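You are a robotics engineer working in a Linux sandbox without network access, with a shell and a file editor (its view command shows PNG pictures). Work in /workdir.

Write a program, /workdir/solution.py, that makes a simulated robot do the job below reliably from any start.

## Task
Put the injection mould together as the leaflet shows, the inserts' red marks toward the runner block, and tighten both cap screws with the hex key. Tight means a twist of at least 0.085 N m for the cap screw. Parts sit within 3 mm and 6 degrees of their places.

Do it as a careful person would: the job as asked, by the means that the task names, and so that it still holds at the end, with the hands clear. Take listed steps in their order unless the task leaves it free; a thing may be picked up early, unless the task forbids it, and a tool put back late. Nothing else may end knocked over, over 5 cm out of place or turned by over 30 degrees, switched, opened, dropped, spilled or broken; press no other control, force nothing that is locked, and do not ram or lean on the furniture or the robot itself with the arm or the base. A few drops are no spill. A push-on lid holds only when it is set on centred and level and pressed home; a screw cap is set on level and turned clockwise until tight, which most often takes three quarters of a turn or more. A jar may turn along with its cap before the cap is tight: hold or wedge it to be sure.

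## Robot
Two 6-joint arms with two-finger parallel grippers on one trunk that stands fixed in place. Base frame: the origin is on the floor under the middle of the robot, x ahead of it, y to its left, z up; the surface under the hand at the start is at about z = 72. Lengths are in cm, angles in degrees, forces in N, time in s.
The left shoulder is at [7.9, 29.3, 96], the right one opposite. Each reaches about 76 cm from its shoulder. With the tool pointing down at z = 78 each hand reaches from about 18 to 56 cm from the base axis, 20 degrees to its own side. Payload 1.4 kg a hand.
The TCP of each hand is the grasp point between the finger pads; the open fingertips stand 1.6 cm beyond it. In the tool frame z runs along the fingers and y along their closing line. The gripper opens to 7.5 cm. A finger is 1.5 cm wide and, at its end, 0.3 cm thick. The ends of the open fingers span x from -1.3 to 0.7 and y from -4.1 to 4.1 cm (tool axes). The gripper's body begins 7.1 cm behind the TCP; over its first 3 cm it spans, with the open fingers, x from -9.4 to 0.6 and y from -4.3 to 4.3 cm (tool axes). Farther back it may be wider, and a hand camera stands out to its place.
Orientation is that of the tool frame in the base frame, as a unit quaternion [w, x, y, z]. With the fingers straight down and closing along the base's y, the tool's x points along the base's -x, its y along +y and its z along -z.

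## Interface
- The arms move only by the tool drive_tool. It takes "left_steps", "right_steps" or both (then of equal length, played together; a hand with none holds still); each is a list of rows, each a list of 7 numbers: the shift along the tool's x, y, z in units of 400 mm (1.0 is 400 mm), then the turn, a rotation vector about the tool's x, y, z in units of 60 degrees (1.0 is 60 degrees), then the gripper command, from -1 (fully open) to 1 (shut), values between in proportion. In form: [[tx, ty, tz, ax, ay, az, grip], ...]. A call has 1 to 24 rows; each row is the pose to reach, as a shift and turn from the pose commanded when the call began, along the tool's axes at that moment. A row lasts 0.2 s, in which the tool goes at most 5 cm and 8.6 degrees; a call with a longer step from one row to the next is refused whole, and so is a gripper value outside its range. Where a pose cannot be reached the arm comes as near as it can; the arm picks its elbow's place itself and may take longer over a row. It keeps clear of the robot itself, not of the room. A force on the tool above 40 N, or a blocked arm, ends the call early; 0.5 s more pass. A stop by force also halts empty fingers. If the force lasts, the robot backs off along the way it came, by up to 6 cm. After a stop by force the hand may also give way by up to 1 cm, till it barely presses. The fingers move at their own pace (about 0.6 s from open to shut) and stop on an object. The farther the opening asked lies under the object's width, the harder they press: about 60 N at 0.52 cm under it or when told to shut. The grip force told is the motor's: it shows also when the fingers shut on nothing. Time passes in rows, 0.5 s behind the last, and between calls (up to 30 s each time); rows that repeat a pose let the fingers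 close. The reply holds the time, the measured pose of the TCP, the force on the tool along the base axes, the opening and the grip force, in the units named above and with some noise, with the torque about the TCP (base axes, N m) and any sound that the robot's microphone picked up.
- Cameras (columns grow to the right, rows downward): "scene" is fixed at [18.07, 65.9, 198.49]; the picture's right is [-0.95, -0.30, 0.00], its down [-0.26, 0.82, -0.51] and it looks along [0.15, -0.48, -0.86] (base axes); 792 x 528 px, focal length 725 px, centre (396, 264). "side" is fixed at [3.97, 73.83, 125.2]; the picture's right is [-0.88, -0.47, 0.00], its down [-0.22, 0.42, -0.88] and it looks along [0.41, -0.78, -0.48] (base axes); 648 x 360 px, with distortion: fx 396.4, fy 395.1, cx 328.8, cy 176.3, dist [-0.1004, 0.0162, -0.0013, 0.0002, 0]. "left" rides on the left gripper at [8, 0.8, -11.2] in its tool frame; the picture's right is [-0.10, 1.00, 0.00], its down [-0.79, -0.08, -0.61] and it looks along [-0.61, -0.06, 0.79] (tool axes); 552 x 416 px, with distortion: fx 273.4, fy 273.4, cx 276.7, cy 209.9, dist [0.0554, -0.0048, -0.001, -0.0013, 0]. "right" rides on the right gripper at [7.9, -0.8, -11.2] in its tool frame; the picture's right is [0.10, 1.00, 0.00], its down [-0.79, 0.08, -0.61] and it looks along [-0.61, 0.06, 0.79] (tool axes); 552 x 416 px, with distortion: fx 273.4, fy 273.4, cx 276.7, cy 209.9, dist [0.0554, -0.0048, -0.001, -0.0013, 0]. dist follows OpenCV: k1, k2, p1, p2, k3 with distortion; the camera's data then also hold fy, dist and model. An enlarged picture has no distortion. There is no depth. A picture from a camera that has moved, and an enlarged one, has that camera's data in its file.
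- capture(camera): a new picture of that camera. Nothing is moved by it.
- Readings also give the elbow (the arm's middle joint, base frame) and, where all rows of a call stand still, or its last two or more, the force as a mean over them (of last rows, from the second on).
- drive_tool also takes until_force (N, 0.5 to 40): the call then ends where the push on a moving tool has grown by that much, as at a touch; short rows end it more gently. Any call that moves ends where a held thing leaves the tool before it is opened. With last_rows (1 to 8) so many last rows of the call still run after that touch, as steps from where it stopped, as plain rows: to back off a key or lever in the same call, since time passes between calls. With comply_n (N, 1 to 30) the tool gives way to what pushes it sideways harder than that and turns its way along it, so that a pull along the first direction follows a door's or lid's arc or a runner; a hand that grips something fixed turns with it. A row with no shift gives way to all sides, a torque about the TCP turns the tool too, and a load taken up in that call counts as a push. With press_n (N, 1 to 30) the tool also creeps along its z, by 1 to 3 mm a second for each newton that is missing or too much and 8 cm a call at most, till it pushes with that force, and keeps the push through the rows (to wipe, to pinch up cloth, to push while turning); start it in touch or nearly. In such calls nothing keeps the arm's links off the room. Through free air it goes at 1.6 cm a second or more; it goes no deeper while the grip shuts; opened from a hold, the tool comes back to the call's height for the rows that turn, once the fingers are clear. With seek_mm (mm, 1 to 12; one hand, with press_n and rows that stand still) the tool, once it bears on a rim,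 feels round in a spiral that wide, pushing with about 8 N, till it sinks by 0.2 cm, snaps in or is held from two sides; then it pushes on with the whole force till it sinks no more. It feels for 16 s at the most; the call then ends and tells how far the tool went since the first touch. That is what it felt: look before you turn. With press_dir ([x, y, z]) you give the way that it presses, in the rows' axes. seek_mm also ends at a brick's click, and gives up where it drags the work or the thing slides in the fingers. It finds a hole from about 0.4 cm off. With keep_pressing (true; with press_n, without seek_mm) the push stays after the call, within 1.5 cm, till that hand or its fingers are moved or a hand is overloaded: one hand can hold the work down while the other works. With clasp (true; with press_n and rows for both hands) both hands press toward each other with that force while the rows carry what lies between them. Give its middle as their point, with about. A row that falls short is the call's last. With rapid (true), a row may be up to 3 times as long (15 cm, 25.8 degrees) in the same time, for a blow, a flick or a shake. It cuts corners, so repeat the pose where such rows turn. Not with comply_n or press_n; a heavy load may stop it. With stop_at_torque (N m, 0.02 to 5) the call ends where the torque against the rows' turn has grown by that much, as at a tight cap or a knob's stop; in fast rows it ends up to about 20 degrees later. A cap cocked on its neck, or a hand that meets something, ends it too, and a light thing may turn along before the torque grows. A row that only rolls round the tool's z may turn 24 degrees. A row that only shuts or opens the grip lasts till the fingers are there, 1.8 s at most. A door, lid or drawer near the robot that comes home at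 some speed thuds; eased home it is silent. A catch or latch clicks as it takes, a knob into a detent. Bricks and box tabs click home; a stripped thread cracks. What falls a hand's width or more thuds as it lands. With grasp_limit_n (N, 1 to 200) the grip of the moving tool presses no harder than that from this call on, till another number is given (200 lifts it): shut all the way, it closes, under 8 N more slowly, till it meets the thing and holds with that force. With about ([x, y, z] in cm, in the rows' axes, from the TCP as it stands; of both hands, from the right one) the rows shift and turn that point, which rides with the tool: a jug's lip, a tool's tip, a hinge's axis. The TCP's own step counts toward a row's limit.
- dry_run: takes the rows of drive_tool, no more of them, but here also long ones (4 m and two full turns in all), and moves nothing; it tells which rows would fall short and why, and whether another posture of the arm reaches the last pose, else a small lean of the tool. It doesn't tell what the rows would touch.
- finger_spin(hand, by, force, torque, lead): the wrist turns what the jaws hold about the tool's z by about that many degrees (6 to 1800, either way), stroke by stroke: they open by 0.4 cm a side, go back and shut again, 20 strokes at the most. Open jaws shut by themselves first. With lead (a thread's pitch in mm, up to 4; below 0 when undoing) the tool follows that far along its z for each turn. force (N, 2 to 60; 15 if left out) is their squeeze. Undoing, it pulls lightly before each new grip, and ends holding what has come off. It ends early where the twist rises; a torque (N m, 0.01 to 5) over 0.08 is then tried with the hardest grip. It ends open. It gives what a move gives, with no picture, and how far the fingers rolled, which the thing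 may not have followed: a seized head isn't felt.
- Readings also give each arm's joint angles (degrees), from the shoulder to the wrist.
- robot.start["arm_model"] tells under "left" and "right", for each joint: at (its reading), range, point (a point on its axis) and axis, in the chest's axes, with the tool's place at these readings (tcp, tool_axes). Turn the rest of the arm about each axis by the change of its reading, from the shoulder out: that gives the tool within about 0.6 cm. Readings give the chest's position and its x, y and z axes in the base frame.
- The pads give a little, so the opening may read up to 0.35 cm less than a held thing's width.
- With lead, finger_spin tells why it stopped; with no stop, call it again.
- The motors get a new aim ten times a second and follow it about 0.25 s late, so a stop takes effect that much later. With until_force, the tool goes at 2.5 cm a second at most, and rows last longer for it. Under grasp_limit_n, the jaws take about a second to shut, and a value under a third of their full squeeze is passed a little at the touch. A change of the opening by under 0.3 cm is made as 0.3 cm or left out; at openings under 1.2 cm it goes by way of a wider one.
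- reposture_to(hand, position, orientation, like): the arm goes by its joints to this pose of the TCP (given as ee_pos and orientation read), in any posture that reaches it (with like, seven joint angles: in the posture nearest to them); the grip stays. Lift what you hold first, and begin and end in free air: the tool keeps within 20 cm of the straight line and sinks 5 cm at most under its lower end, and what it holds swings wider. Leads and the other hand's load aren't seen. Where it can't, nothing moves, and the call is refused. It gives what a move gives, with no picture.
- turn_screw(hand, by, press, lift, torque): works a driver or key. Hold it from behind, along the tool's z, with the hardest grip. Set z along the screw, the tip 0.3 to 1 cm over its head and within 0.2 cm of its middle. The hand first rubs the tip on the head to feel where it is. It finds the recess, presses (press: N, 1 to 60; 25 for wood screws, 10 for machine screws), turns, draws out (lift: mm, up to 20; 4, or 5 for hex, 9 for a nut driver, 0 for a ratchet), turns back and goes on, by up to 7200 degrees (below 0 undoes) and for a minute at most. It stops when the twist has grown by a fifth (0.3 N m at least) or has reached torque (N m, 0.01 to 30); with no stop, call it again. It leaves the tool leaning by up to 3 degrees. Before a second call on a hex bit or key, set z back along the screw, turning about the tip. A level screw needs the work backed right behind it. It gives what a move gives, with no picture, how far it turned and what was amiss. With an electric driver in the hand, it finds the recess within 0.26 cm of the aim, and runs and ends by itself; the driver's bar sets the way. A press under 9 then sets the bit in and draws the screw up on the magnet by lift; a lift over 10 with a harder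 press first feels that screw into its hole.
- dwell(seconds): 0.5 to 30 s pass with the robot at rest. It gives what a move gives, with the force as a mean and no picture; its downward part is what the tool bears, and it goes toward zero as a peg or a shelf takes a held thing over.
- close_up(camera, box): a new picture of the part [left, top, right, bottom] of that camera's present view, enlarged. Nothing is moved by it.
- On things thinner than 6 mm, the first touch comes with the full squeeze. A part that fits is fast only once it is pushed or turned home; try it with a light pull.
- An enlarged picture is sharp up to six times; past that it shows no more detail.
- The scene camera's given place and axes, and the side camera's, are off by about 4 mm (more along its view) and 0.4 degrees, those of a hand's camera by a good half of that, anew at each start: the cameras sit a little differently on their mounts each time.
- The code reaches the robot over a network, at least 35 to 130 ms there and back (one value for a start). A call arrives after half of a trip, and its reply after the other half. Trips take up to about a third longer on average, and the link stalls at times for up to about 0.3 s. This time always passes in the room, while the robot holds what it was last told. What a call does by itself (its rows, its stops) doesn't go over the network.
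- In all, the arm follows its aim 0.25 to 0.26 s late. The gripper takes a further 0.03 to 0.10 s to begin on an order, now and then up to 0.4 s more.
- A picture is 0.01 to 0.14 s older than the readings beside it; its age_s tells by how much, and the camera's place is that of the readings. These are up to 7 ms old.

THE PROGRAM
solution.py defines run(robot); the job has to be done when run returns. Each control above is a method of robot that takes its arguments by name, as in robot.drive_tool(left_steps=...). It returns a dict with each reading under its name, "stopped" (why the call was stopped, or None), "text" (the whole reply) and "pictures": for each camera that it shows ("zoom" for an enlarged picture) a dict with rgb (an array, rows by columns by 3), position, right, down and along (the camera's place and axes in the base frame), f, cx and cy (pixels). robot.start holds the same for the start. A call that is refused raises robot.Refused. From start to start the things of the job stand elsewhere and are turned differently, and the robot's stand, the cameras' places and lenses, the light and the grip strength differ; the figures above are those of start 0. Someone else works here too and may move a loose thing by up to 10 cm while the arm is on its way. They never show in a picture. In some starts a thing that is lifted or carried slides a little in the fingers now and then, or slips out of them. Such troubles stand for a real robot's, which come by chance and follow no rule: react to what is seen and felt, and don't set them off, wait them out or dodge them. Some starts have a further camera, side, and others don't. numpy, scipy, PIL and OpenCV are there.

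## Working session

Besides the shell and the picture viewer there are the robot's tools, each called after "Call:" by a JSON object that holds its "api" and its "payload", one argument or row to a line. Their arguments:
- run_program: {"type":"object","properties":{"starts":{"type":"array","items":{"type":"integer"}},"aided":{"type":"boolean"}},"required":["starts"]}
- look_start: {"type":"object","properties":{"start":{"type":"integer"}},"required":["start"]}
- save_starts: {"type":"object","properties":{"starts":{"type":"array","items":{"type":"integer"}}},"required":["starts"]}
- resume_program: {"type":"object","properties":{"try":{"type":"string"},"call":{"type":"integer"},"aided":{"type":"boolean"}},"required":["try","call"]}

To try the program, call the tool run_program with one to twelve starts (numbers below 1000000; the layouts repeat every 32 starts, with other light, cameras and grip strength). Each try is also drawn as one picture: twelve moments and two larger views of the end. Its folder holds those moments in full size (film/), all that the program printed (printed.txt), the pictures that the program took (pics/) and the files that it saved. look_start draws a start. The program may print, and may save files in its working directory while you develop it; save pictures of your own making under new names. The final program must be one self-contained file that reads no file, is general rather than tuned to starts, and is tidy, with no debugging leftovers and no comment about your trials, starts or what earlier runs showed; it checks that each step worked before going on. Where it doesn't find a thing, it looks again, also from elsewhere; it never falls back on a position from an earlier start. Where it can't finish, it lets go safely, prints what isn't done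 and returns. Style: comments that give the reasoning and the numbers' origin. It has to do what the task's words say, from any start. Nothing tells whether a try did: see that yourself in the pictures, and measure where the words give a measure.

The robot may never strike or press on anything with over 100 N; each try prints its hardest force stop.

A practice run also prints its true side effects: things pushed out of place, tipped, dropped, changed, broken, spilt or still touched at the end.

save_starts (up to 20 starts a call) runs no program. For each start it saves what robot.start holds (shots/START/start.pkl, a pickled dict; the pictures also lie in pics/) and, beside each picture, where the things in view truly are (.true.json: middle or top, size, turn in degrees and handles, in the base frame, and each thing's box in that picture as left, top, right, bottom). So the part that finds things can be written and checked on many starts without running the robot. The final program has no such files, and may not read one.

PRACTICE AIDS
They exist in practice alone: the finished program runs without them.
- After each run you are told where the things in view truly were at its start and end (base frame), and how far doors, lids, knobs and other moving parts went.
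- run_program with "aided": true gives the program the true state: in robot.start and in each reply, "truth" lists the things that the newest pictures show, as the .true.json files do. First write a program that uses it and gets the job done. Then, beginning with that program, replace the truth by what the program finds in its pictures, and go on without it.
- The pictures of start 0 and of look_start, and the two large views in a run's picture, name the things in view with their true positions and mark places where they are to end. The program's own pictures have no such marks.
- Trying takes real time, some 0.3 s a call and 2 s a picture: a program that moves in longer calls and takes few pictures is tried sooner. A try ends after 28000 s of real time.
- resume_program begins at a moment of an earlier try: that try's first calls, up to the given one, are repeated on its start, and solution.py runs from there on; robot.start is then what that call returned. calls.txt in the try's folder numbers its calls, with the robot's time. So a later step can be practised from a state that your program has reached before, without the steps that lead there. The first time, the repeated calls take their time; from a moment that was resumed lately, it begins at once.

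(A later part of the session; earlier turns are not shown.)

```bash
cd /workdir; ls; wc -l src/*.py dev/*.py; cat solution.py; cat src/00_head.py src/10_geometry.py src/20_shapes.py
```

```text
dev
p
pics
runs
shots
solution.py
src
start0
    12 src/00_head.py
   225 src/10_geometry.py
   151 src/20_shapes.py
   131 src/25_kinds.py
   226 src/30_vision.py
   265 src/40_arm.py
    90 src/45_room.py
    97 src/47_plan.py
   106 src/50_bench.py
   357 src/55_finding.py
   237 src/60_handling.py
    67 src/70_job.py
    22 dev/c1.py
    34 dev/c2.py
    26 dev/c3.py
     9 dev/c4.py
     5 dev/ed.py
    35 dev/exp.py
    17 dev/fk0.py
    51 dev/kin.py
    15 dev/lag.py
    22 dev/lag2.py
    23 dev/lag3.py
    24 dev/lib.py
    15 dev/m1.py
    29 dev/m2.py
    30 dev/m3.py
    27 dev/m4.py
    26 dev/m5.py
    96 dev/par.py
   112 dev/rec.py
     9 dev/sh.py
    29 dev/t_plan.py
    47 dev/util.py
    20 dev/why.py
  2687 total
import sys; sys.path.insert(0,'/workdir/dev')
import rec;from rec import *
rec.trace('take','fit_in','lay_down','line_up','try_rim','back_off','press_down','let_go','recover','search','watch','second_look');from rec import *
def tr(r): return [(t['centre'],t['yaw'],t['tilt']) for t in r.get('truth',[]) if t['name']=='cap screw']
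def run(robot):
    b=restore(robot,'023_start0','13');out=''
    rec.limit(b,150)
    try:
        a=b.arms[1];p=[p for p in b.parts if p.kind is SCREW and p.fitted][0];g=SCREW.grasps[14]
        log([ (y,a.joints(shift(0,-7,SCREW_START)@turn(y*Z)@g.G).round()) for y in(-90,-45,0,45,90)])
        T=shift(0,-7,SCREW_START)@turn(0*Z)
        loc=reach_round(b,p,Move(a,g,T,T,(1.9,1.9),True));checkpoint(b,'round');log(tr(b.robot.last))
        for k in range(4):
            r=a.call('finger_spin',hand='right',by=360,force=8,lead=1.0);log(r['text']);log('tool',twist(inv(T@g.G)@a.tool()))
            v=b.look(a);b.track(a.picture(p.points()),p,spread(.1,.1,.2,1,1,1));log(tr(b.robot.last),'tool',twist(inv(T@g.G)@a.tool()))
    except Setback as e: out+=f' SETBACK {e}'
    except Exception: out+=crash()
    finally: finish();print(out,EVENTS)
"""Puts the injection mould together and tightens its two cap screws."""
import functools
import itertools

import cv2
import numpy as np
from scipy.spatial import ConvexHull
from scipy.spatial.transform import Rotation


class Setback(Exception):
    """A step didn't work out; it can be tried again from what is then seen."""
# ---------------------------------------------------------------- geometry
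# Lengths are in cm and angles in degrees. A pose is a 4 x 4 matrix; a twist
# is a shift and a rotation vector, six numbers.

RAD = np.pi / 180
X, Y, Z = np.eye(3)
DOWN = np.diag([-1.0, 1.0, -1.0])   # fingers down, camera toward the robot


def norm(v):
    return float(np.linalg.norm(v))


def unit(v):
    v = np.asarray(v, float)
    return v / (np.linalg.norm(v, axis=-1, keepdims=True) + 1e-12)


def rot(vector):
    return cv2.Rodrigues(np.asarray(vector, float) * RAD)[0]


def rotvec(R):
    skew = np.array([R[2, 1] - R[1, 2], R[0, 2] - R[2, 0], R[1, 0] - R[0, 1]]) / 2
    angle = np.arctan2(norm(skew), (np.trace(R) - 1) / 2)
    return unit(skew) * angle / RAD if angle < 3 else Rotation.from_matrix(R).as_rotvec() / RAD


def pose(R=None, p=(0, 0, 0)):
    T = np.eye(4)
    T[:3, 3] = p
    if R is not None:
        T[:3, :3] = R
    return T


def shift(*p):
    return pose(None, p if len(p) == 3 else p[0])


def turn(vector):
    return pose(rot(vector))


def inv(T):
    return pose(T[:3, :3].T, -T[:3, :3].T @ T[:3, 3])


def at(T, points):
    return np.asarray(points, float) @ T[:3, :3].T + T[:3, 3]


def from_twist(v):
    return pose(rot(v[3:]), v[:3])


def twist(T):
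    return np.r_[T[:3, 3], rotvec(T[:3, :3])]


def carried(covariance, T):
    """The covariance of a twist in one frame, in another frame in which that one lies at T."""
    A = np.kron(np.eye(2), T[:3, :3])
    A[:3, 3:] = np.cross(T[:3, 3], T[:3, :3].T).T * RAD
    return A @ covariance @ A.T


def spread(*sigmas):
    return np.diag(np.array(sigmas, float) ** 2)


def angle_between(a, b):
    return float(np.arctan2(norm(np.cross(a, b)), np.dot(a, b)) / RAD)


def swing(a, b):
    """The least rotation that takes direction a to direction b."""
    axis = np.cross(a, b)
    if norm(axis) < 1e-9:
        axis = np.cross(a, X if abs(a[0]) < 0.9 else Y)
    return rot(unit(axis) * angle_between(a, b))


def turn_about(point, R):
    return pose(R, point - R @ point)


def heading(v):
    return float(np.arctan2(v[1], v[0]) / RAD)


def wrap(angle, period=360):
    return (angle + period / 2) % period - period / 2


def weights(*sigmas):
    return np.diag(1 / np.array(sigmas, float) ** 2)


def circle(radius, z=0.0, centre=(0, 0), n=12):
    a = np.arange(n) * 2 * np.pi / n
    return np.c_[centre[0] + radius * np.cos(a), centre[1] + radius * np.sin(a), np.full(n, z)]


class Solid:
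    """A convex body, kept as its faces (outward normal, offset) and a ball that holds it."""

    def __init__(self, corners):
        self.corners = np.asarray(corners, float)
        self.faces = np.unique(ConvexHull(self.corners).equations.round(5), axis=0)
        self.centre = (self.corners.min(0) + self.corners.max(0)) / 2
        self.radius = np.linalg.norm(self.corners - self.centre, axis=1).max()

    def clearance(self, points):
        """Distance of each point from the body (too small off its edges), below 0 inside."""
        return (points @ self.faces[:, :3].T + self.faces[:, 3]).max(-1)

    def hides(self, points, eye, margin):
        a = points @ self.faces[:, :3].T + self.faces[:, 3] - margin
        b = self.faces[:, :3] @ eye + self.faces[:, 3] - margin
        t = a / np.where(np.abs(a - b) < 1e-9, 1e-9, a - b)
        enter = np.where((a > 0) & (b <= 0), t, 0).max(1)
        leave = np.where((a <= 0) & (b > 0), t, 1).min(1)
        return (enter < leave) & ~((a > 0) & (b > 0)).any(1)


def box(x, y, z):
    return Solid(list(itertools.product(x, y, z)))


class Crowd:
    """Many solids at their poses, for measuring many points' distances from them at once."""

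    def __init__(self, placed):
        faces = [solid.faces @ inv(T) for solid, T in placed]
        self.firsts = np.cumsum([0] + [len(f) for f in faces[:-1]])
        self.faces = np.concatenate(faces).astype(np.float32)

    def clearance(self, points):
        beyond = self.faces[:, :3] @ points.T.astype(np.float32) + self.faces[:, 3:]
        return np.maximum.reduceat(beyond, self.firsts).min(0)


class Shape:
    """What a camera can see of a thing: sample points along its edges, the sides
    of its round parts, and the solids that hide other things or are in a hand's way.

    An edge point has a tangent, an outward direction, and a shade: 1 where the
    inner side is known to be the darker, -1 the lighter, 0 where light decides.
    """

    def __init__(self, black=False):
        self.black = black     # such a thing shows only its outline against the background
        self.edges = np.zeros((0, 11))
        self.rods = []
        self.solids = []

    def add(self, points, tangents, outward, shade, step):
        n = len(points)
        self.edges = np.r_[self.edges, np.c_[points, np.broadcast_to(tangents, (n, 3)),
                                             np.broadcast_to(outward, (n, 3)),
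                                             np.full(n, shade), np.full(n, step)]]
        return self

    def line(self, a, b, outward, shade=0):
        a, b = np.asarray(a, float), np.asarray(b, float)
        n = max(2, int(norm(b - a) / 0.07))
        points = a + np.outer((np.arange(n) + 1) / (n + 1), b - a)
        return self.add(points, unit(b - a), outward, shade, norm(b - a) / n)

    def outline(self, corners, shade=0):
        corners = np.asarray(corners, float)
        for a, b in zip(corners, np.roll(corners, -1, 0)):
            away, along = (a + b) / 2 - corners.mean(0), unit(b - a)
            self.line(a, b, unit(away - along * (away @ along)), shade)
        return self

    def rectangle(self, x, y, z, shade=0):
        return self.outline([(x[0], y[0], z), (x[1], y[0], z), (x[1], y[1], z), (x[0], y[1], z)], shade)

    def rim(self, radius, z, centre=(0, 0), shade=1):
        """With a radius below 0, outward is toward the centre."""
        n = int(np.clip(abs(radius) * 110, 24, 120))
        outward = circle(1.0, n=n)
        return self.add(circle(radius, z, centre, n), np.cross(Z, outward), outward, shade, 2 * np.pi * abs(radius) / n)

    def block(self, x, y, z, foot=True, solid=True, shade=0):
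        self.rectangle(x, y, z[1], shade)
        if foot:
            self.rectangle(x, y, z[0])
        for a, b in itertools.product(x, y):
            self.line((a, b, z[0]), (a, b, z[1]), unit([a - np.mean(x), b - np.mean(y), 0]))
        if solid:
            self.solids.append(box(x, y, z))
        return self

    def rod(self, radius, a, b, shade=0, solid=True):
        a, b = np.asarray(a, float), np.asarray(b, float)
        self.rods.append((radius, a, b, shade))
        if solid:
            section = circle(radius) @ swing(Z, unit(b - a)).T
            self.solids.append(Solid(np.r_[section + a, section + b]))
        return self

    def seen_from(self, eye):
        """All edge points, with the outlines that the round parts show to this eye."""
        sides = Shape()
        for radius, a, b, shade in self.rods:
            axis = unit(b - a)
            toward = eye - a - axis * ((eye - a) @ axis)
            c = radius / max(norm(toward), radius * 1.01)
            for side in (-1, 1):
                outward = c * unit(toward) + side * np.sqrt(1 - c * c) * np.cross(axis, unit(toward))
                sides.line(a + radius * outward, b + radius * outward, outward, shade)
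        return np.r_[self.edges, sides.edges]


class Body:
    """A shape at a pose. It hides what lies behind it or within the margin of its outline."""

    def __init__(self, shape, T, margin=0.08):
        self.shape, self.T, self.margin = shape, T, margin
        self.seen = 0          # edge points that were in view in the last fit
        self.length = 0.0      # of the edges that they stand for
        self.match = 0.0       # the share of them that lay on an edge of the picture
# ---------------------------------------------------------------- the things
# The station's frame has its origin on the mat under the middle of the bolster, y along
# the bolster (to the robot's left) and z up. Sizes were measured in enlarged pictures.
# A part's own frame has its origin in the middle of the face that goes down in the mould.

TABLE = -0.8                 # the mat is this thick
MAT_X, MAT_Y = (-16.0, 16.9), (-43.0, 43.0)
BOLSTER_TOP, POCKET_FLOOR, INSERT_TOP, PLATE_TOP = 2.8, 1.6, 4.0, 5.4
PILLAR_HOLES = [(x, y) for x in (1.6, -1.6) for y in (-9.0, 9.0)]
CORE_HOLES = [(x, y) for x in (0.85, -0.85) for y in (-4.3, 4.3)]
SCREW_HOLES = [(0.0, -7.0), (0.0, 7.0)]
PIN_RACK_HOLES = [(2.0, 25.1 + 3.6 * k) for k in range(5)]
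PILLAR_RACK_HOLES = [(9.5, 25.5 + 4.5 * k) for k in range(4)]
SCREW_RACK_HOLES = [(-7.5, -22.17), (-7.5, -26.0)]
PIN_RACK_TOP, PILLAR_RACK_TOP, SCREW_RACK_TOP = 1.4, 2.18, 2.56
SCREW_START, SCREW_HOME = 2.65, 2.3     # the height of a screw's tip on the thread's beginning, and run down
HOLE_FLOOR = 0.4             # of the holes in the racks and in the bolster


def span(half, middle=0.0):
    return middle - half, middle + half


def mat_shape():
    shape = Shape().block(MAT_X, MAT_Y, (TABLE, 0), foot=False)
    shape.solids.append(box(span(60), span(90), (TABLE - 5, TABLE)))
    return shape


def racks_shape():
    shape = Shape()
    for x, y, top in [((0.7, 3.3), (23.3, 41.3), PIN_RACK_TOP), ((8.0, 11.0), (23.5, 41.0), PILLAR_RACK_TOP),
                      ((-9.1, -5.9), (-32.7, -20.36), SCREW_RACK_TOP),
                      ((-1.65, 3.55), (-34.52, -32.52), 1.32), ((-1.65, 0.73), (-27.0, -26.0), 1.32)]:
        shape.block(x, y, (0, top), foot=False, shade=-1)
    for centre in PIN_RACK_HOLES:
        shape.rim(0.455, PIN_RACK_TOP, centre)
    for centre in SCREW_RACK_HOLES:
        shape.rim(0.35, SCREW_RACK_TOP, centre)
    return shape


def bolster_shape():
    shape = Shape().block(span(4.5), span(11.5), (0, BOLSTER_TOP), foot=False, solid=False)
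    for centre in PILLAR_HOLES:
        shape.rim(0.615, BOLSTER_TOP, centre)
    for centre in SCREW_HOLES:
        shape.rim(0.3, BOLSTER_TOP, centre)
    for y in (span(2.14, -3.6), span(1.14), span(2.14, 3.6)):
        shape.rectangle(span(2.14), y, BOLSTER_TOP)
    shape.rim(0.415, POCKET_FLOOR)
    # The floor, and the walls round and between the pockets.
    shape.solids += [box(span(4.5), span(11.5), (0, POCKET_FLOOR))]
    for side in (-1, 1):
        for x, y in [((2.14 * side, 4.5 * side), span(11.5)), (span(2.14), (5.74 * side, 11.5 * side)),
                     (span(2.14), (1.14 * side, 1.46 * side))]:
            shape.solids.append(box(x, y, (POCKET_FLOOR, BOLSTER_TOP)))
    return shape


def pin_shape(radius, length, chamfer):
    shape = Shape().rod(radius, (0, 0, chamfer), (0, 0, length - chamfer))
    for z, inward in ((0, chamfer), (length, -chamfer)):
        shape.rim(radius - chamfer, z, shade=0).rim(radius, z + inward, shade=0)
    return shape


def insert_shape():
    """The red marks lie on the side toward -x."""
    shape = Shape().block(span(2.1), span(2.1), (0.11, 2.4))
    for side in (-1, 1):
        shape.rim(0.42, 2.2, (0.7, 0.85 * side), shade=0)
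        shape.rectangle((-2.08, -1.71), (0.4 * side, 1.6 * side), 2.42)
    shape.solids = [box(span(2.1), span(2.1), (0, 2.2)), box((-2.1, -1.7), span(2.1), (0, 2.4))]
    return shape


def runner_shape():
    shape = Shape().block(span(1.1), span(2.1), (0.08, 2.4))
    shape.solids = [box(span(1.1), span(2.1), (0, 2.4))]
    for x, y in itertools.product((-1, 1), span(0.23)):      # the groove across its top
        shape.line((0.45 * x, y, 2.4), (1.1 * x, y, 2.4), Y).line((1.1 * x, y, 2.4), (1.1 * x, y, 2.2), Y)
        shape.line((1.1 * x, y, 2.2), (1.1 * x, 0, 2.2), Z)
    return shape.rim(0.46, 2.4).rim(0.46, 0)


def plate_shape():
    shape = Shape().block(span(2.8), span(10.5), (0, 1.4))
    for radius, centres in ((0.65, PILLAR_HOLES), (0.475, CORE_HOLES), (0.335, SCREW_HOLES), (0.615, [(0, 0)])):
        for centre in centres:
            shape.rim(radius, 1.4, centre, shade=0)
    return shape


def screw_shape():
    shape = Shape(black=True).rod(0.293, (0, 0, 0.1), (0, 0, 3.1), 1).rod(0.486, (0, 0, 3.1), (0, 0, 3.69), 1)
    return shape.rim(0.22, 0.02).rim(0.29, 0.11).rim(0.486, 3.1).rim(0.48, 3.7)


def bush_shape():
    shape = Shape().rod(0.6, (0, 0, 0.1), (0, 0, 1.4)).rod(1.3, (0, 0, 1.4), (0, 0, 2.68))
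    for radius, z in ((0.5, 0), (1.3, 1.4), (1.3, 2.68), (1.18, 2.8), (0.67, 2.8)):
        shape.rim(radius, z, shade=0)
    return shape


def ring_shape():
    shape = Shape(black=True).rod(2.4, (0, 0, 0), (0, 0, 1.1), 1, solid=False)
    for radius, z in itertools.product((2.4, -1.33), (0, 1.1)):
        shape.rim(radius, z)
    inner, outer = circle(1.36), circle(2.4)
    for k in range(12):
        wedge = np.r_[inner[[k - 1, k]], outer[[k - 1, k]]]
        shape.solids.append(Solid(np.r_[wedge, wedge + 1.1 * Z]))
    return shape


KEY_LENGTH, KEY_ARM = 9.26, 3.34      # to the middle of the bend, from either end


def key_shape():
    """The long arm stands on the origin; the short one points along +x."""
    shape = Shape(black=True).rod(0.27, (0, 0, 0), (0, 0, KEY_LENGTH - 0.7), 1)
    shape.rod(0.27, (0.7, 0, KEY_LENGTH), (KEY_ARM, 0, KEY_LENGTH), 1).rim(0.27, 0)
    section = circle(0.27, n=6)[:, [2, 1, 0]] + (KEY_ARM, 0, KEY_LENGTH)
    shape.outline(section, 1).solids.append(box((-0.2, 0.7), span(0.25), (KEY_LENGTH - 0.7, KEY_LENGTH + 0.2)))
    return shape


# One finger in the tool's axes: (x, z) round its face, and its thickness there.
FINGER_TIP = [(0.6, 1.6, 0.3), (-0.5, 1.6, 0.3), (-1.4, 0.7, 0.45), (-2.66, -1.13, 0.77), (0.6, -1.13, 0.77)]
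FINGER_ROOT = [(0.6, -1.13, 0.77), (-2.66, -1.13, 0.77), (-5.1, -3.5, 1.75), (-7, -4.5, 2.2), (0.6, -6.1, 2.9), (-7, -6.1, 2.4)]


@functools.lru_cache(None)
def hand_shape(opening):
    """The fingers at an opening, and the gripper's body as far as the hand's camera sees it."""
    shape = Shape()
    for side in (-1, 1):
        def point(x, z, thickness=0.0):
            return x, side * (opening / 2 + thickness), z
        for piece in (FINGER_TIP, FINGER_ROOT):
            shape.solids.append(Solid([point(*p) for p in piece] + [point(*p[:2]) for p in piece]))
        outer = [point(0.58, 1.4, 0.33), point(0.6, -1.13, 0.77), point(0.6, -3.5, 1.75)]
        inner = [point(0.4, 1.61), point(-0.5, 1.61), point(-1.39, 0.7), point(-3.05, -1.7)]
        for points, outward in ((outer, side * Y), (inner, -side * Y)):
                shape.line(a, b, outward, 1)
        shape.line(point(0.58, 1.6, 0.03), point(0.58, 1.6, 0.2), Z, 1)
    shape.solids += [box((-9.4, 0.9), span(5.5), (-10, -5.3))]
    return shape
```

```bash
cd /workdir; cat src/25_kinds.py src/40_arm.py
```

```text
# ---------------------------------------------------------------- how each kind is held and laid down

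class Grasp:
    """A tool pose G in a part's frame: the point `pad` of the tool meets the part's axis at
    `height`. A lean above 0 lowers the gripper's body, one below 0 its camera. Cost weighs
    the grasp in a plan, and `mould` is what is added for fitting the part with it."""

    def __init__(self, width, height, pad=(0, 0, 1.1), yaw=0, lean=0, cost=0.0, mould=None, about=np.eye(4)):
        self.G = about @ pose(rot(yaw * Z) @ rot(lean * Y) @ DOWN, height * Z) @ inv(shift(pad))
        self.width, self.cost = width, cost
        self.mould = (lean / 14) ** 2 if mould is None else mould


NEVER = 1e3


class Kind:
    """Turns are the moves that leave the part as it was; rests the ways in which it can be laid
    down, and falls further ones in which it may be found; homes its places in the racks. Drop is
    how far over its seat it is let go, where the fingers can't follow it all the way."""

    def __init__(self, name, shape, turns, grasps, weight, rests=(np.eye(4),), falls=(), homes=(), drop=0.0):
        self.name, self.shape, self.grasps, self.weight, self.rests, self.homes = name, shape, grasps, weight, rests, homes
        self.turns, self.drop = np.array(turns), drop
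        self.round = len(turns) > 4
        corners = np.concatenate([s.corners for s in shape.solids])
        self.points = np.r_[corners[::1 + len(corners) // 50], shape.edges[::30, :3]]
        self.middle = (corners.min(0) + corners.max(0)) / 2
        self.radius = np.linalg.norm(corners - self.middle, axis=1).max()
        self.skin = np.concatenate([np.linspace(a, b, int(norm(b - a) / 0.3) + 2) for s in shape.solids
                                    for a, b in s.corners[ConvexHull(s.corners).simplices[:, :2]]])
        # Every way of lying on a level top, in turns that move no point by over 0.45 cm.
        lies = []
        for rest in (*rests, *falls):
            alike = np.isclose((rest @ self.turns)[:, 2, :3], rest[2, :3], atol=0.01).all(1).sum()
            count = 1 if alike > 4 else max(int(14 * self.radius), 30) // alike
            lies += [turn(360 / alike * k / count * Z) @ rest for k in range(count)]
        self.lies = np.array(lies)
        self.ups = np.concatenate([(rest @ self.turns)[:, 2, :3] for rest in (*rests, *falls)])


def about_axis(count):
    return [turn(360 * k / count * Z) for k in range(count)]


def lying(radius, length, slope=0.0):
    """A rod laid down, its foot toward +x."""
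    return shift(0, 0, radius) @ turn((slope - 90) * Y) @ shift(0, 0, -length / 2)


def rod_grasps(radius, middle, top):
    """For a rod that lies: the fingers' lowest corner reaches to 0.1 cm over the table. The hand can lean
    50 degrees toward the camera's side before it meets the table. Taken so at its top, the rod can be
    stood up by leaning the hand the other way for the rest of the quarter turn."""
    grasps = []
    for way, slant in itertools.product((1, -1), (-50, -42, -35, -18, 0, 18, 35)):
        lean, down = slant + 90 * way, (-np.sin(slant * RAD), np.cos(slant * RAD))
        corner = 0.6 if slant < 0 else -0.5
        x = (corner - (radius - 0.1) * down[0]) * min(1.0, abs(slant) / 50)
        pad = x, 0, 1.6 - (radius - 0.1 - (corner - x) * down[0]) / down[1]
        stands = 0 < lean < 60
        grasps.append(Grasp(2 * radius, top if stands else middle, pad, lean=lean, mould=4 + abs(lean - 48) / 8 if stands else NEVER))
    return grasps


def pin_kind(name, radius, length, chamfer, depth, weight, holes=()):
    """Depth is how far the fingers reach down a pin that stands."""
    standing = [Grasp(2 * radius, length - depth + 0.5, lean=lean) for lean in (0, 12, 25, -15, -30, -45)]
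    flip = turn_about(length / 2 * Z, rot(180 * Y))
    return Kind(name, pin_shape(radius, length, chamfer), about_axis(24) + [flip @ S for S in about_axis(24)],
                standing + rod_grasps(radius, length / 2, length - 0.45), weight,
                [np.eye(4), lying(radius, length)], homes=[shift(*hole, HOLE_FLOOR) for hole in holes])


def block_grasps(*size):
    """Across each pair of faces and from all round, the pads 0.7 cm from the middle toward the
    hand: so the fingertips stay clear of the table, and of the bolster when the block is home."""
    grasps = []
    for R, lean in itertools.product([rot(90 * k * Z) for k in range(4)] + [rot(90 * X), rot(-90 * X)], range(-180, 180, 15)):
        toward = R @ rot(lean * Y) @ Z
        pad = np.minimum(np.array(size) / 2 - 0.5, 0.7) * np.clip(toward / 0.7, -1, 1) ** 3 + size[2] / 2 * Z
        grasps.append(Grasp(np.abs(R[:, 1]) @ size, 0, lean=lean, mould=(lean / 10) ** 2, about=pose(R, pad)))
    return grasps


def on_sides(half, axis):
    return [shift(0, 0, half) @ turn(90 * way * axis) @ shift(0, 0, -1.2) for way in (1, -1)]


def upside_down(height):
    return shift(0, 0, height) @ turn(180 * Y)


LEANS = (0, 15, -15, -28, -40, -46, -51)
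# Weights are those of steel, brass and copper of these sizes.
BRASS = pin_kind("brass sprue pin", 0.4, 3.4, 0.1, 1.0, 0.15, PIN_RACK_HOLES)
CORE = pin_kind("core pin", 0.4, 2.6, 0.1, 0.9, 0.1)
PILLAR = pin_kind("guide pillar", 0.6, 5.6, 0.15, 1.8, 0.5, PILLAR_RACK_HOLES)
RUNNER = Kind("runner block", runner_shape(), about_axis(2), block_grasps(2.2, 4.2, 2.4), 1.8,
              [np.eye(4), on_sides(1.1, Y)[0]], [upside_down(2.4), on_sides(2.1, X)[0]])
INSERT = Kind("cavity insert", insert_shape(), about_axis(1), block_grasps(4.2, 4.2, 2.4), 3.2,
              [np.eye(4), *on_sides(2.1, Y)], [upside_down(2.4), *on_sides(2.1, X)])
PLATE = Kind("mould plate", plate_shape(), about_axis(2),
             [Grasp(5.6, 0.75 + abs(lean) / 200, yaw=90, lean=lean) for lean in LEANS], 8.0)
SCREW = Kind("cap screw", screw_shape(), about_axis(24),
             rod_grasps(0.5, 3.4, 3.4) + [Grasp(1.0, 3.4, (0, 0, 1.35), lean=lean) for lean in (0, 15, -15)], 0.1,
             [lying(0.39, 3.7, 4.8)], drop=0.6)
BUSH = Kind("sprue bush", bush_shape(), about_axis(24), [Grasp(2.6, 2.2, lean=lean) for lean in LEANS], 0.6,
            homes=[shift(-7.5, -30.5, SCREW_RACK_TOP - 1.4)])
RING = Kind("locating ring", ring_shape(), about_axis(24),
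            [Grasp(4.8, 0.7 + abs(lean) / 200, lean=lean) for lean in LEANS], 1.0)
KEY_HOME = pose(np.array([X, Z, -Y]).T, (-0.67, -24.23, 1.6))
KEY = Kind("hex key", key_shape(), about_axis(1), [], 0.25, [lying(0.27, KEY_LENGTH) @ turn(90 * way * Z) for way in (1, -1)],
           homes=[KEY_HOME])
PARTS = [BRASS, RUNNER] + [INSERT] * 2 + [CORE] * 4 + [PILLAR] * 4 + [PLATE] + [SCREW] * 2 + [BUSH, RING, KEY]


class Part(Body):
    """T is None while it isn't known where the part is; doubt is T's covariance."""

    def __init__(self, kind, T=None):
        super().__init__(kind.shape, T)
        self.kind, self.doubt = kind, spread(0.1, 0.1, 0.05, 1, 1, 1)
        self.fitted = self.lost = False
        self.only_view = None      # the one picture that it was found in, where that leaves its pose in doubt

    def middle(self):
        return at(self.T, self.kind.middle)

    def points(self):
        return at(self.T, self.kind.points)
# ---------------------------------------------------------------- one arm

# The chain of robot.start["arm_model"] in closed form. Joints: 0 turns the shoulder,
# 1 and 2 lift upper arm and forearm, 3 and 4 pitch and yaw the wrist, 5 rolls the hand.
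UPPER_ARM, FOREARM, FOREARM_RISE, WRIST_DROP = 26.4, 24.5, 6.0, 7.4
TCP_FROM_WRIST = pose(DOWN, (-4.4, 0, -16.63))
JOINT_AXES = (2, 1, 1, 1, 0, 2)
LOWEST = np.array([-120, -60, 19, -86, -86, -116.0])    # the elbow is straight at 14
HIGHEST = np.array([120, 110, 170, 86, 86, 116.0])

# Measured joint by joint. Friction keeps a sliding joint so many degrees behind its aim, and
# more for each N m that it bears; a load that the motors don't know of bends it by SOFTNESS.
FRICTION, FRICTION_PER_LOAD = np.array([0.5, 0.63, 1.1, 1.5, 1.15, 1.05]), np.array([0, 0.15, 0, 0.34, 0.85, 0])
SOFTNESS = np.array([0.7, 0.7, 0.55, 4.4, 3.5, 5.7])
ARM_WEIGHTS = [(2, (8, 0, 4), 10), (3, (2, 0, -4), 4), (6, (-3, 0, -12), 9)]     # link, place on it, N
# A joint at rest is moved finely by a jerk of one row: it goes JERK_GAIN of what that exceeds JERK_FLOOR by.
JERK_FLOOR = np.array([[0.7, 3.0, 1.4, 1.8, 1.35, 1.3], [0.7, 2.2, 1.4, 1.55, 1.35, 1.3]])    # backward, forward
JERK_GAIN = np.array([0.3, 0.35, 0.5, 0.35, 0.3, 0.35])
ROW_UNITS = np.array([40, 40, 40, 60, 60, 60.0])
# What the arm's fitted errors leave unexplained (cm, degrees), and the way over which it changes.
LOCAL_ERROR, LOCAL_RANGE = np.array([0.12] * 3 + [0.25] * 3), 25.0


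def links(side, q):
    """The frames of the six links and of the tool, in the base frame."""
    offsets = [(6, 30 * side, 96), (2, 0, 0), (0, 0, UPPER_ARM), (FOREARM, 0, FOREARM_RISE), (0, 0, -WRIST_DROP), (0, 0, 0)]
    frames = [np.eye(4)]
    for axis, angle, offset in zip(JOINT_AXES, q - (0, 0, 90, 90, 0, 0), offsets):
        frames.append(frames[-1] @ pose(rot(angle * np.eye(3)[axis]), offset))
    return frames[1:] + [frames[-1] @ TCP_FROM_WRIST]


def joints_for(side, T):
    """The joint angles, elbow up, for tool poses in the base frame. Out of reach, the elbow is at its limit."""
    wrist = T @ inv(TCP_FROM_WRIST)
    R, (x, y, z) = wrist[..., :3, :3], np.moveaxis(wrist[..., :3, 3] - (6, 30 * side, 96), -1, 0)
    swivel = np.arctan2(y, x)
    c, s = np.cos(swivel)[..., None], np.sin(swivel)[..., None]
    ahead, across = c * R[..., 0, :] + s * R[..., 1, :], c * R[..., 1, :] - s * R[..., 0, :]
    pitch = np.arctan2(ahead[..., 2], R[..., 2, 2])
    x, z = np.hypot(x, y) - 2 + WRIST_DROP * np.sin(pitch), z + WRIST_DROP * np.cos(pitch)
    forearm = np.hypot(FOREARM, FOREARM_RISE)
    c = (x * x + z * z - UPPER_ARM ** 2 - forearm ** 2) / (2 * UPPER_ARM * forearm)
    straight = np.arctan2(FOREARM_RISE, FOREARM)
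    bend = np.clip(np.arccos(np.clip(c, -1, 1)), LOWEST[2] * RAD - straight, HIGHEST[2] * RAD - straight)
    lift = np.arctan2(x, z) - np.arctan2(forearm * np.sin(bend), UPPER_ARM + forearm * c)
    elbow = bend + straight
    return np.stack([swivel, lift, elbow, pitch + np.pi - lift - elbow, np.arcsin(np.clip(-across[..., 2], -1, 1)),
                     np.arctan2(across[..., 0], across[..., 1])], -1) / RAD


def leeway(q):
    """Degrees to the nearest joint's limit, below 0 where a pose is out of reach."""
    return np.minimum(q - LOWEST, HIGHEST - q).min(-1) - 0.01


def slopes(function, size):
    """How each of a function's arguments twists the pose that it returns."""
    back = inv(function(np.zeros(size)))
    return np.array([twist(back @ function(step)) / 0.01 for step in 0.01 * np.eye(size)]).T


class Arm:
    """Drives one arm, and keeps track of where its tool truly is in the station's frame.

    The motors' readings are some degrees off. A Kalman filter, fed by the hand's camera,
    holds the robot's place at the station, an offset for each joint, and a local remainder.
    """

    def __init__(self, robot, name):
        self.robot, self.name, self.side = robot, name, 1 if name == "left" else -1
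        self.parked = np.array([25.0 * self.side, -5, 115, 65, 0, 0])     # drawn in at its own side, 15 cm over the table
        self.read(robot.start)
        self.lens = robot.start["pictures"][name]
        self.mount = inv(self.flange(self.q)) @ given_pose(self.lens)
        self.base, self.offsets, self.local = np.eye(4), np.zeros(6), np.zeros(6)
        self.doubt = np.diag(np.r_[2, 2, 0.4, 0.6, 0.6, 1.5, 1, 1.5, 2, 3, 3, 3.5, LOCAL_ERROR] ** 2)
        self.seen_at, self.unrest = self.q, 0.0             # play and flex change at every move
        self.aim, self.grip = None, -1.0
        self.floor = JERK_FLOOR.copy()                      # learnt in use
        self.held, self.held_width = None, 0.0
        self.grasp = self.gripped = None                    # the held part's pose in the tool's frame, now and at first

    # ---- where the arm is

    def read(self, reply):
        self.reply = reply
        angles, side = reply[self.name + "_joint angles"], self.side
        q = np.array([-side * angles[0], angles[1], angles[3], angles[4], side * (angles[5] - 90), side * angles[6]])
        # The angles come in tenths of a degree; the TCP's reading is finer.
        T = self.flange(q)
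        J = T[:3, :3] @ slopes(lambda d: self.flange(q + d), 6)[:3]
        gap = np.array(reply[self.name + "_ee_pos"]) - T[:3, 3]
        self.q = q + J.T @ np.linalg.solve(J @ J.T + 0.15 * np.eye(3), gap)
        self.opening = reply[self.name + "_opening"]

    def flange(self, q):
        """The tool's pose as the robot reckons it."""
        return links(self.side, q)[-1]

    def tool(self, q=None, change=np.zeros(18)):
        """The tool's true pose, now or at other readings."""
        q = self.q if q is None else q
        shoulder = shift(6, 30 * self.side, 96)
        base = self.base @ shoulder @ from_twist(change[:6]) @ inv(shoulder)
        return base @ self.flange(q + self.offsets + change[6:12]) @ from_twist(self.local + change[12:])

    def joints(self, T):
        """The readings at which the tool truly is at T (one pose or many)."""
        return joints_for(self.side, inv(self.base) @ T @ inv(from_twist(self.local))) - self.offsets

    def camera(self):
        return self.tool() @ self.mount

    def camera_doubt(self):
        """The covariance of the camera's pose, and how the filter's state moves that pose."""
        moved = twist(inv(self.flange(self.seen_at)) @ self.flange(self.q))
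        fade = np.exp(-(norm(moved[:3]) + 0.25 * norm(moved[3:])) / LOCAL_RANGE - self.unrest)
        self.seen_at, self.unrest = self.q, 0.01
        self.local = self.local * fade
        scale = np.r_[np.ones(12), np.full(6, fade)]
        self.doubt = self.doubt * np.outer(scale, scale)
        self.doubt[12:, 12:] += np.diag(LOCAL_ERROR ** 2) * (1 - fade ** 2)
        H = slopes(lambda change: self.tool(change=change) @ self.mount, 18)
        return H @ self.doubt @ H.T, H

    def correct(self, seen, information, covariance, H):
        """Takes in a camera pose that was fitted with this covariance as its tie."""
        gain = self.doubt @ H.T @ np.linalg.inv(covariance)
        change = gain @ twist(inv(self.camera()) @ seen)
        after = np.linalg.inv(np.linalg.inv(covariance) + information / 2)
        self.doubt = self.doubt - gain @ (covariance - after) @ gain.T
        shoulder = shift(6, 30 * self.side, 96)
        self.base = self.base @ shoulder @ from_twist(change[:6]) @ inv(shoulder)
        self.offsets = self.offsets + change[6:12]
        self.local = twist(inv(self.base @ self.flange(self.q + self.offsets)) @ seen @ inv(self.mount))

    # ---- driving

    def call(self, control, **arguments):
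        """One of the robot's own routines; afterwards its aim is no longer known."""
        self.read(getattr(self.robot, control)(**arguments))
        self.aim, self.unrest = None, self.unrest + 1
        return self.reply

    def relax(self):
        """Sets the aim to where the arm stands. Rows count from the aim, so it has to be known."""
        T, aim = self.flange(self.q), self.q
        x, y, z, w = Rotation.from_matrix(T[:3, :3]).as_quat().tolist()
        self.call("reposture_to", hand=self.name, position=T[:3, 3].tolist(), orientation=[w, x, y, z],
                  like=self.reply[self.name + "_joint angles"])
        self.aim = aim

    def loads(self, q):
        """The torques (N m) that the arm's own weight, and what it holds, put on the joints."""
        frames = links(self.side, q + self.offsets)

        def torques(link, place, weight):
            point = at(frames[link], place)
            return np.array([-weight * np.cross(F[:3, axis], point - F[:3, 3])[2] / 100 * (joint <= link)
                             for joint, (F, axis) in enumerate(zip(frames, JOINT_AXES))])
        held = torques(6, at(self.grasp, self.held.kind.middle), self.held.kind.weight) if self.held else 0
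        return sum(torques(*w) for w in ARM_WEIGHTS), held

    def friction(self):
        return FRICTION + FRICTION_PER_LOAD * np.abs(sum(self.loads(self.q)))

    def sag(self, q):
        """How far the joints give: the motors carry all but a twentieth of the arm, and nothing of its load."""
        own, held = self.loads(q)
        return SOFTNESS * (own / 20 + held)

    def drive(self, aims, **options):
        """Plays joint aims, a row each, or more where a step is too long. False if it was stopped."""
        if self.aim is None:
            self.relax()
        limit = (3 if options.get("rapid") else 1) * np.array([4.7, 8.2])
        rows = [self.aim]
        self.unrest += 0.15 if options.get("rapid") else 0.6
        for aim in aims:
            aim = np.clip(aim - self.sag(aim), LOWEST - 1.5, HIGHEST + 1.5)
            step = twist(inv(self.flange(rows[-1])) @ self.flange(aim))
            parts = int(max(norm(step[:3]) / limit[0], norm(step[3:]) / limit[1])) + 1
            rows += list(np.linspace(rows[-1], aim, parts + 1)[1:])
        for k in range(1, len(rows), 24):
            back = inv(self.flange(self.aim))
            steps = [[*(twist(back @ self.flange(q)) / ROW_UNITS).tolist(), self.grip] for q in rows[k:k + 24]]
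            self.read(self.robot.drive_tool(**{self.name + "_steps": steps}, **options))
            self.aim = None if self.reply["stopped"] else rows[k:k + 24][-1]
            if self.held is not None and self.opening < self.held_width - 0.25:
                part, self.held = self.held, None
                part.T = self.tool() @ self.grasp
                raise Setback(f"the {part.kind.name} has slipped out of the fingers")
            if self.aim is None:
                return False
        return True

    def follow(self, path, **options):
        """Goes along a path of joint angles, each joint's aim ahead by its friction."""
        path = np.array([self.q] + list(path))
        way = np.sign(np.diff(path, axis=0)) * (np.abs(path - path[0]).max(0) > 0.1)
        aims = path[1:] + way * self.friction()
        return self.drive([*aims, aims[-1], path[-1]], **options)

    def line(self, T, step):
        """Joint angles along the straight line to T, a step (cm) apart."""
        begin = self.tool()
        change = twist(inv(begin) @ T)
        n = int(max(norm(change[:3]), norm(change[3:]) / 4) / step) + 1
        poses = np.array([begin @ from_twist(change * k / n) for k in range(1, n + 1)])
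        return np.clip(self.joints(poses), LOWEST, HIGHEST)

    def jerk(self, change):
        """Moves the joints by about so much, and learns from how far they went."""
        before, way = self.q, np.sign(change) * (np.abs(change) > 0.015)
        floor = ((change > 0).astype(int), range(6))
        wanted = np.minimum(np.abs(change), 0.5)
        self.drive([before + way * (self.floor[floor] + wanted / JERK_GAIN), before + way * wanted], rapid=True)
        went = (self.q - before) * way
        short = (wanted - went) / JERK_GAIN + 0.15 * (went < 0.02)
        self.floor[floor] += 0.35 * np.clip(short, -0.7, 0.7) * np.abs(way)
        self.floor += 0.03 * (JERK_FLOOR - self.floor)

    def sweep(self, point):
        """How each joint moves a point of the tool (cm a degree), and turns the tool about the upright."""
        T = self.tool()
        J = slopes(lambda d: self.tool(self.q + d) @ shift(point), 6)
        return np.r_[T[:3, :3] @ J[:3], [T[2, :3] @ J[3:]]]

    def miss(self, T, point):
        """How far a point of the tool is from its place at T, and how far the tool is turned."""
        now = self.tool()
        return np.r_[at(T, point) - at(now, point), rotvec(T[:3, :3] @ now[:3, :3].T)[2]]

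    def nudge(self, miss, sweep, within):
        """One jerk of the wrist against a miss (two ways and a turn), unless that is within the tolerance."""
        tolerance = np.array(within)[[0, 0, 1]]
        miss, J = miss / tolerance, sweep[:, 3:] / tolerance[:, None]
        if max(norm(miss[:2]), abs(miss[2])) < 1:
            return False
        change = np.linalg.solve(J.T @ J + weights(2, 2, 2), J.T @ miss)
        self.jerk(np.r_[0, 0, 0, change * (np.abs(change) * np.linalg.norm(J, axis=0) > 0.35)])
        return True

    def set_grip(self, opening, **options):
        self.grip = float(np.clip(1 - opening / 3.75, -1, 1))
        return self.drive([self.q], **options)

    # ---- looking

    def picture(self, points=None, border=1.0):
        """A picture of the hand's camera, enlarged round some points if they are given."""
        if points is None:
            picture = self.robot.capture(camera=self.name)["pictures"][self.name]
        else:
            whole = View(self.lens, self.camera())
            uv, size = whole.project(points), np.array([whole.width, whole.height])
            extent = uv.max(0) - uv.min(0) + 2 * border * whole.scale(np.mean(points, 0))
            half = size / 2 * np.clip((extent / size).max(), 1 / 6, 1)
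            middle = np.clip((uv.max(0) + uv.min(0)) / 2, half, size - half)
            corners = np.r_[middle - half, middle + half].round().astype(int).tolist()
            picture = self.robot.close_up(camera=self.name, box=corners)["pictures"]["zoom"]
        view = View(picture, self.camera())
        view.hiders = [Body(hand_shape(round(self.opening, 1)), inv(self.mount), margin=0.12)]
        return view
```

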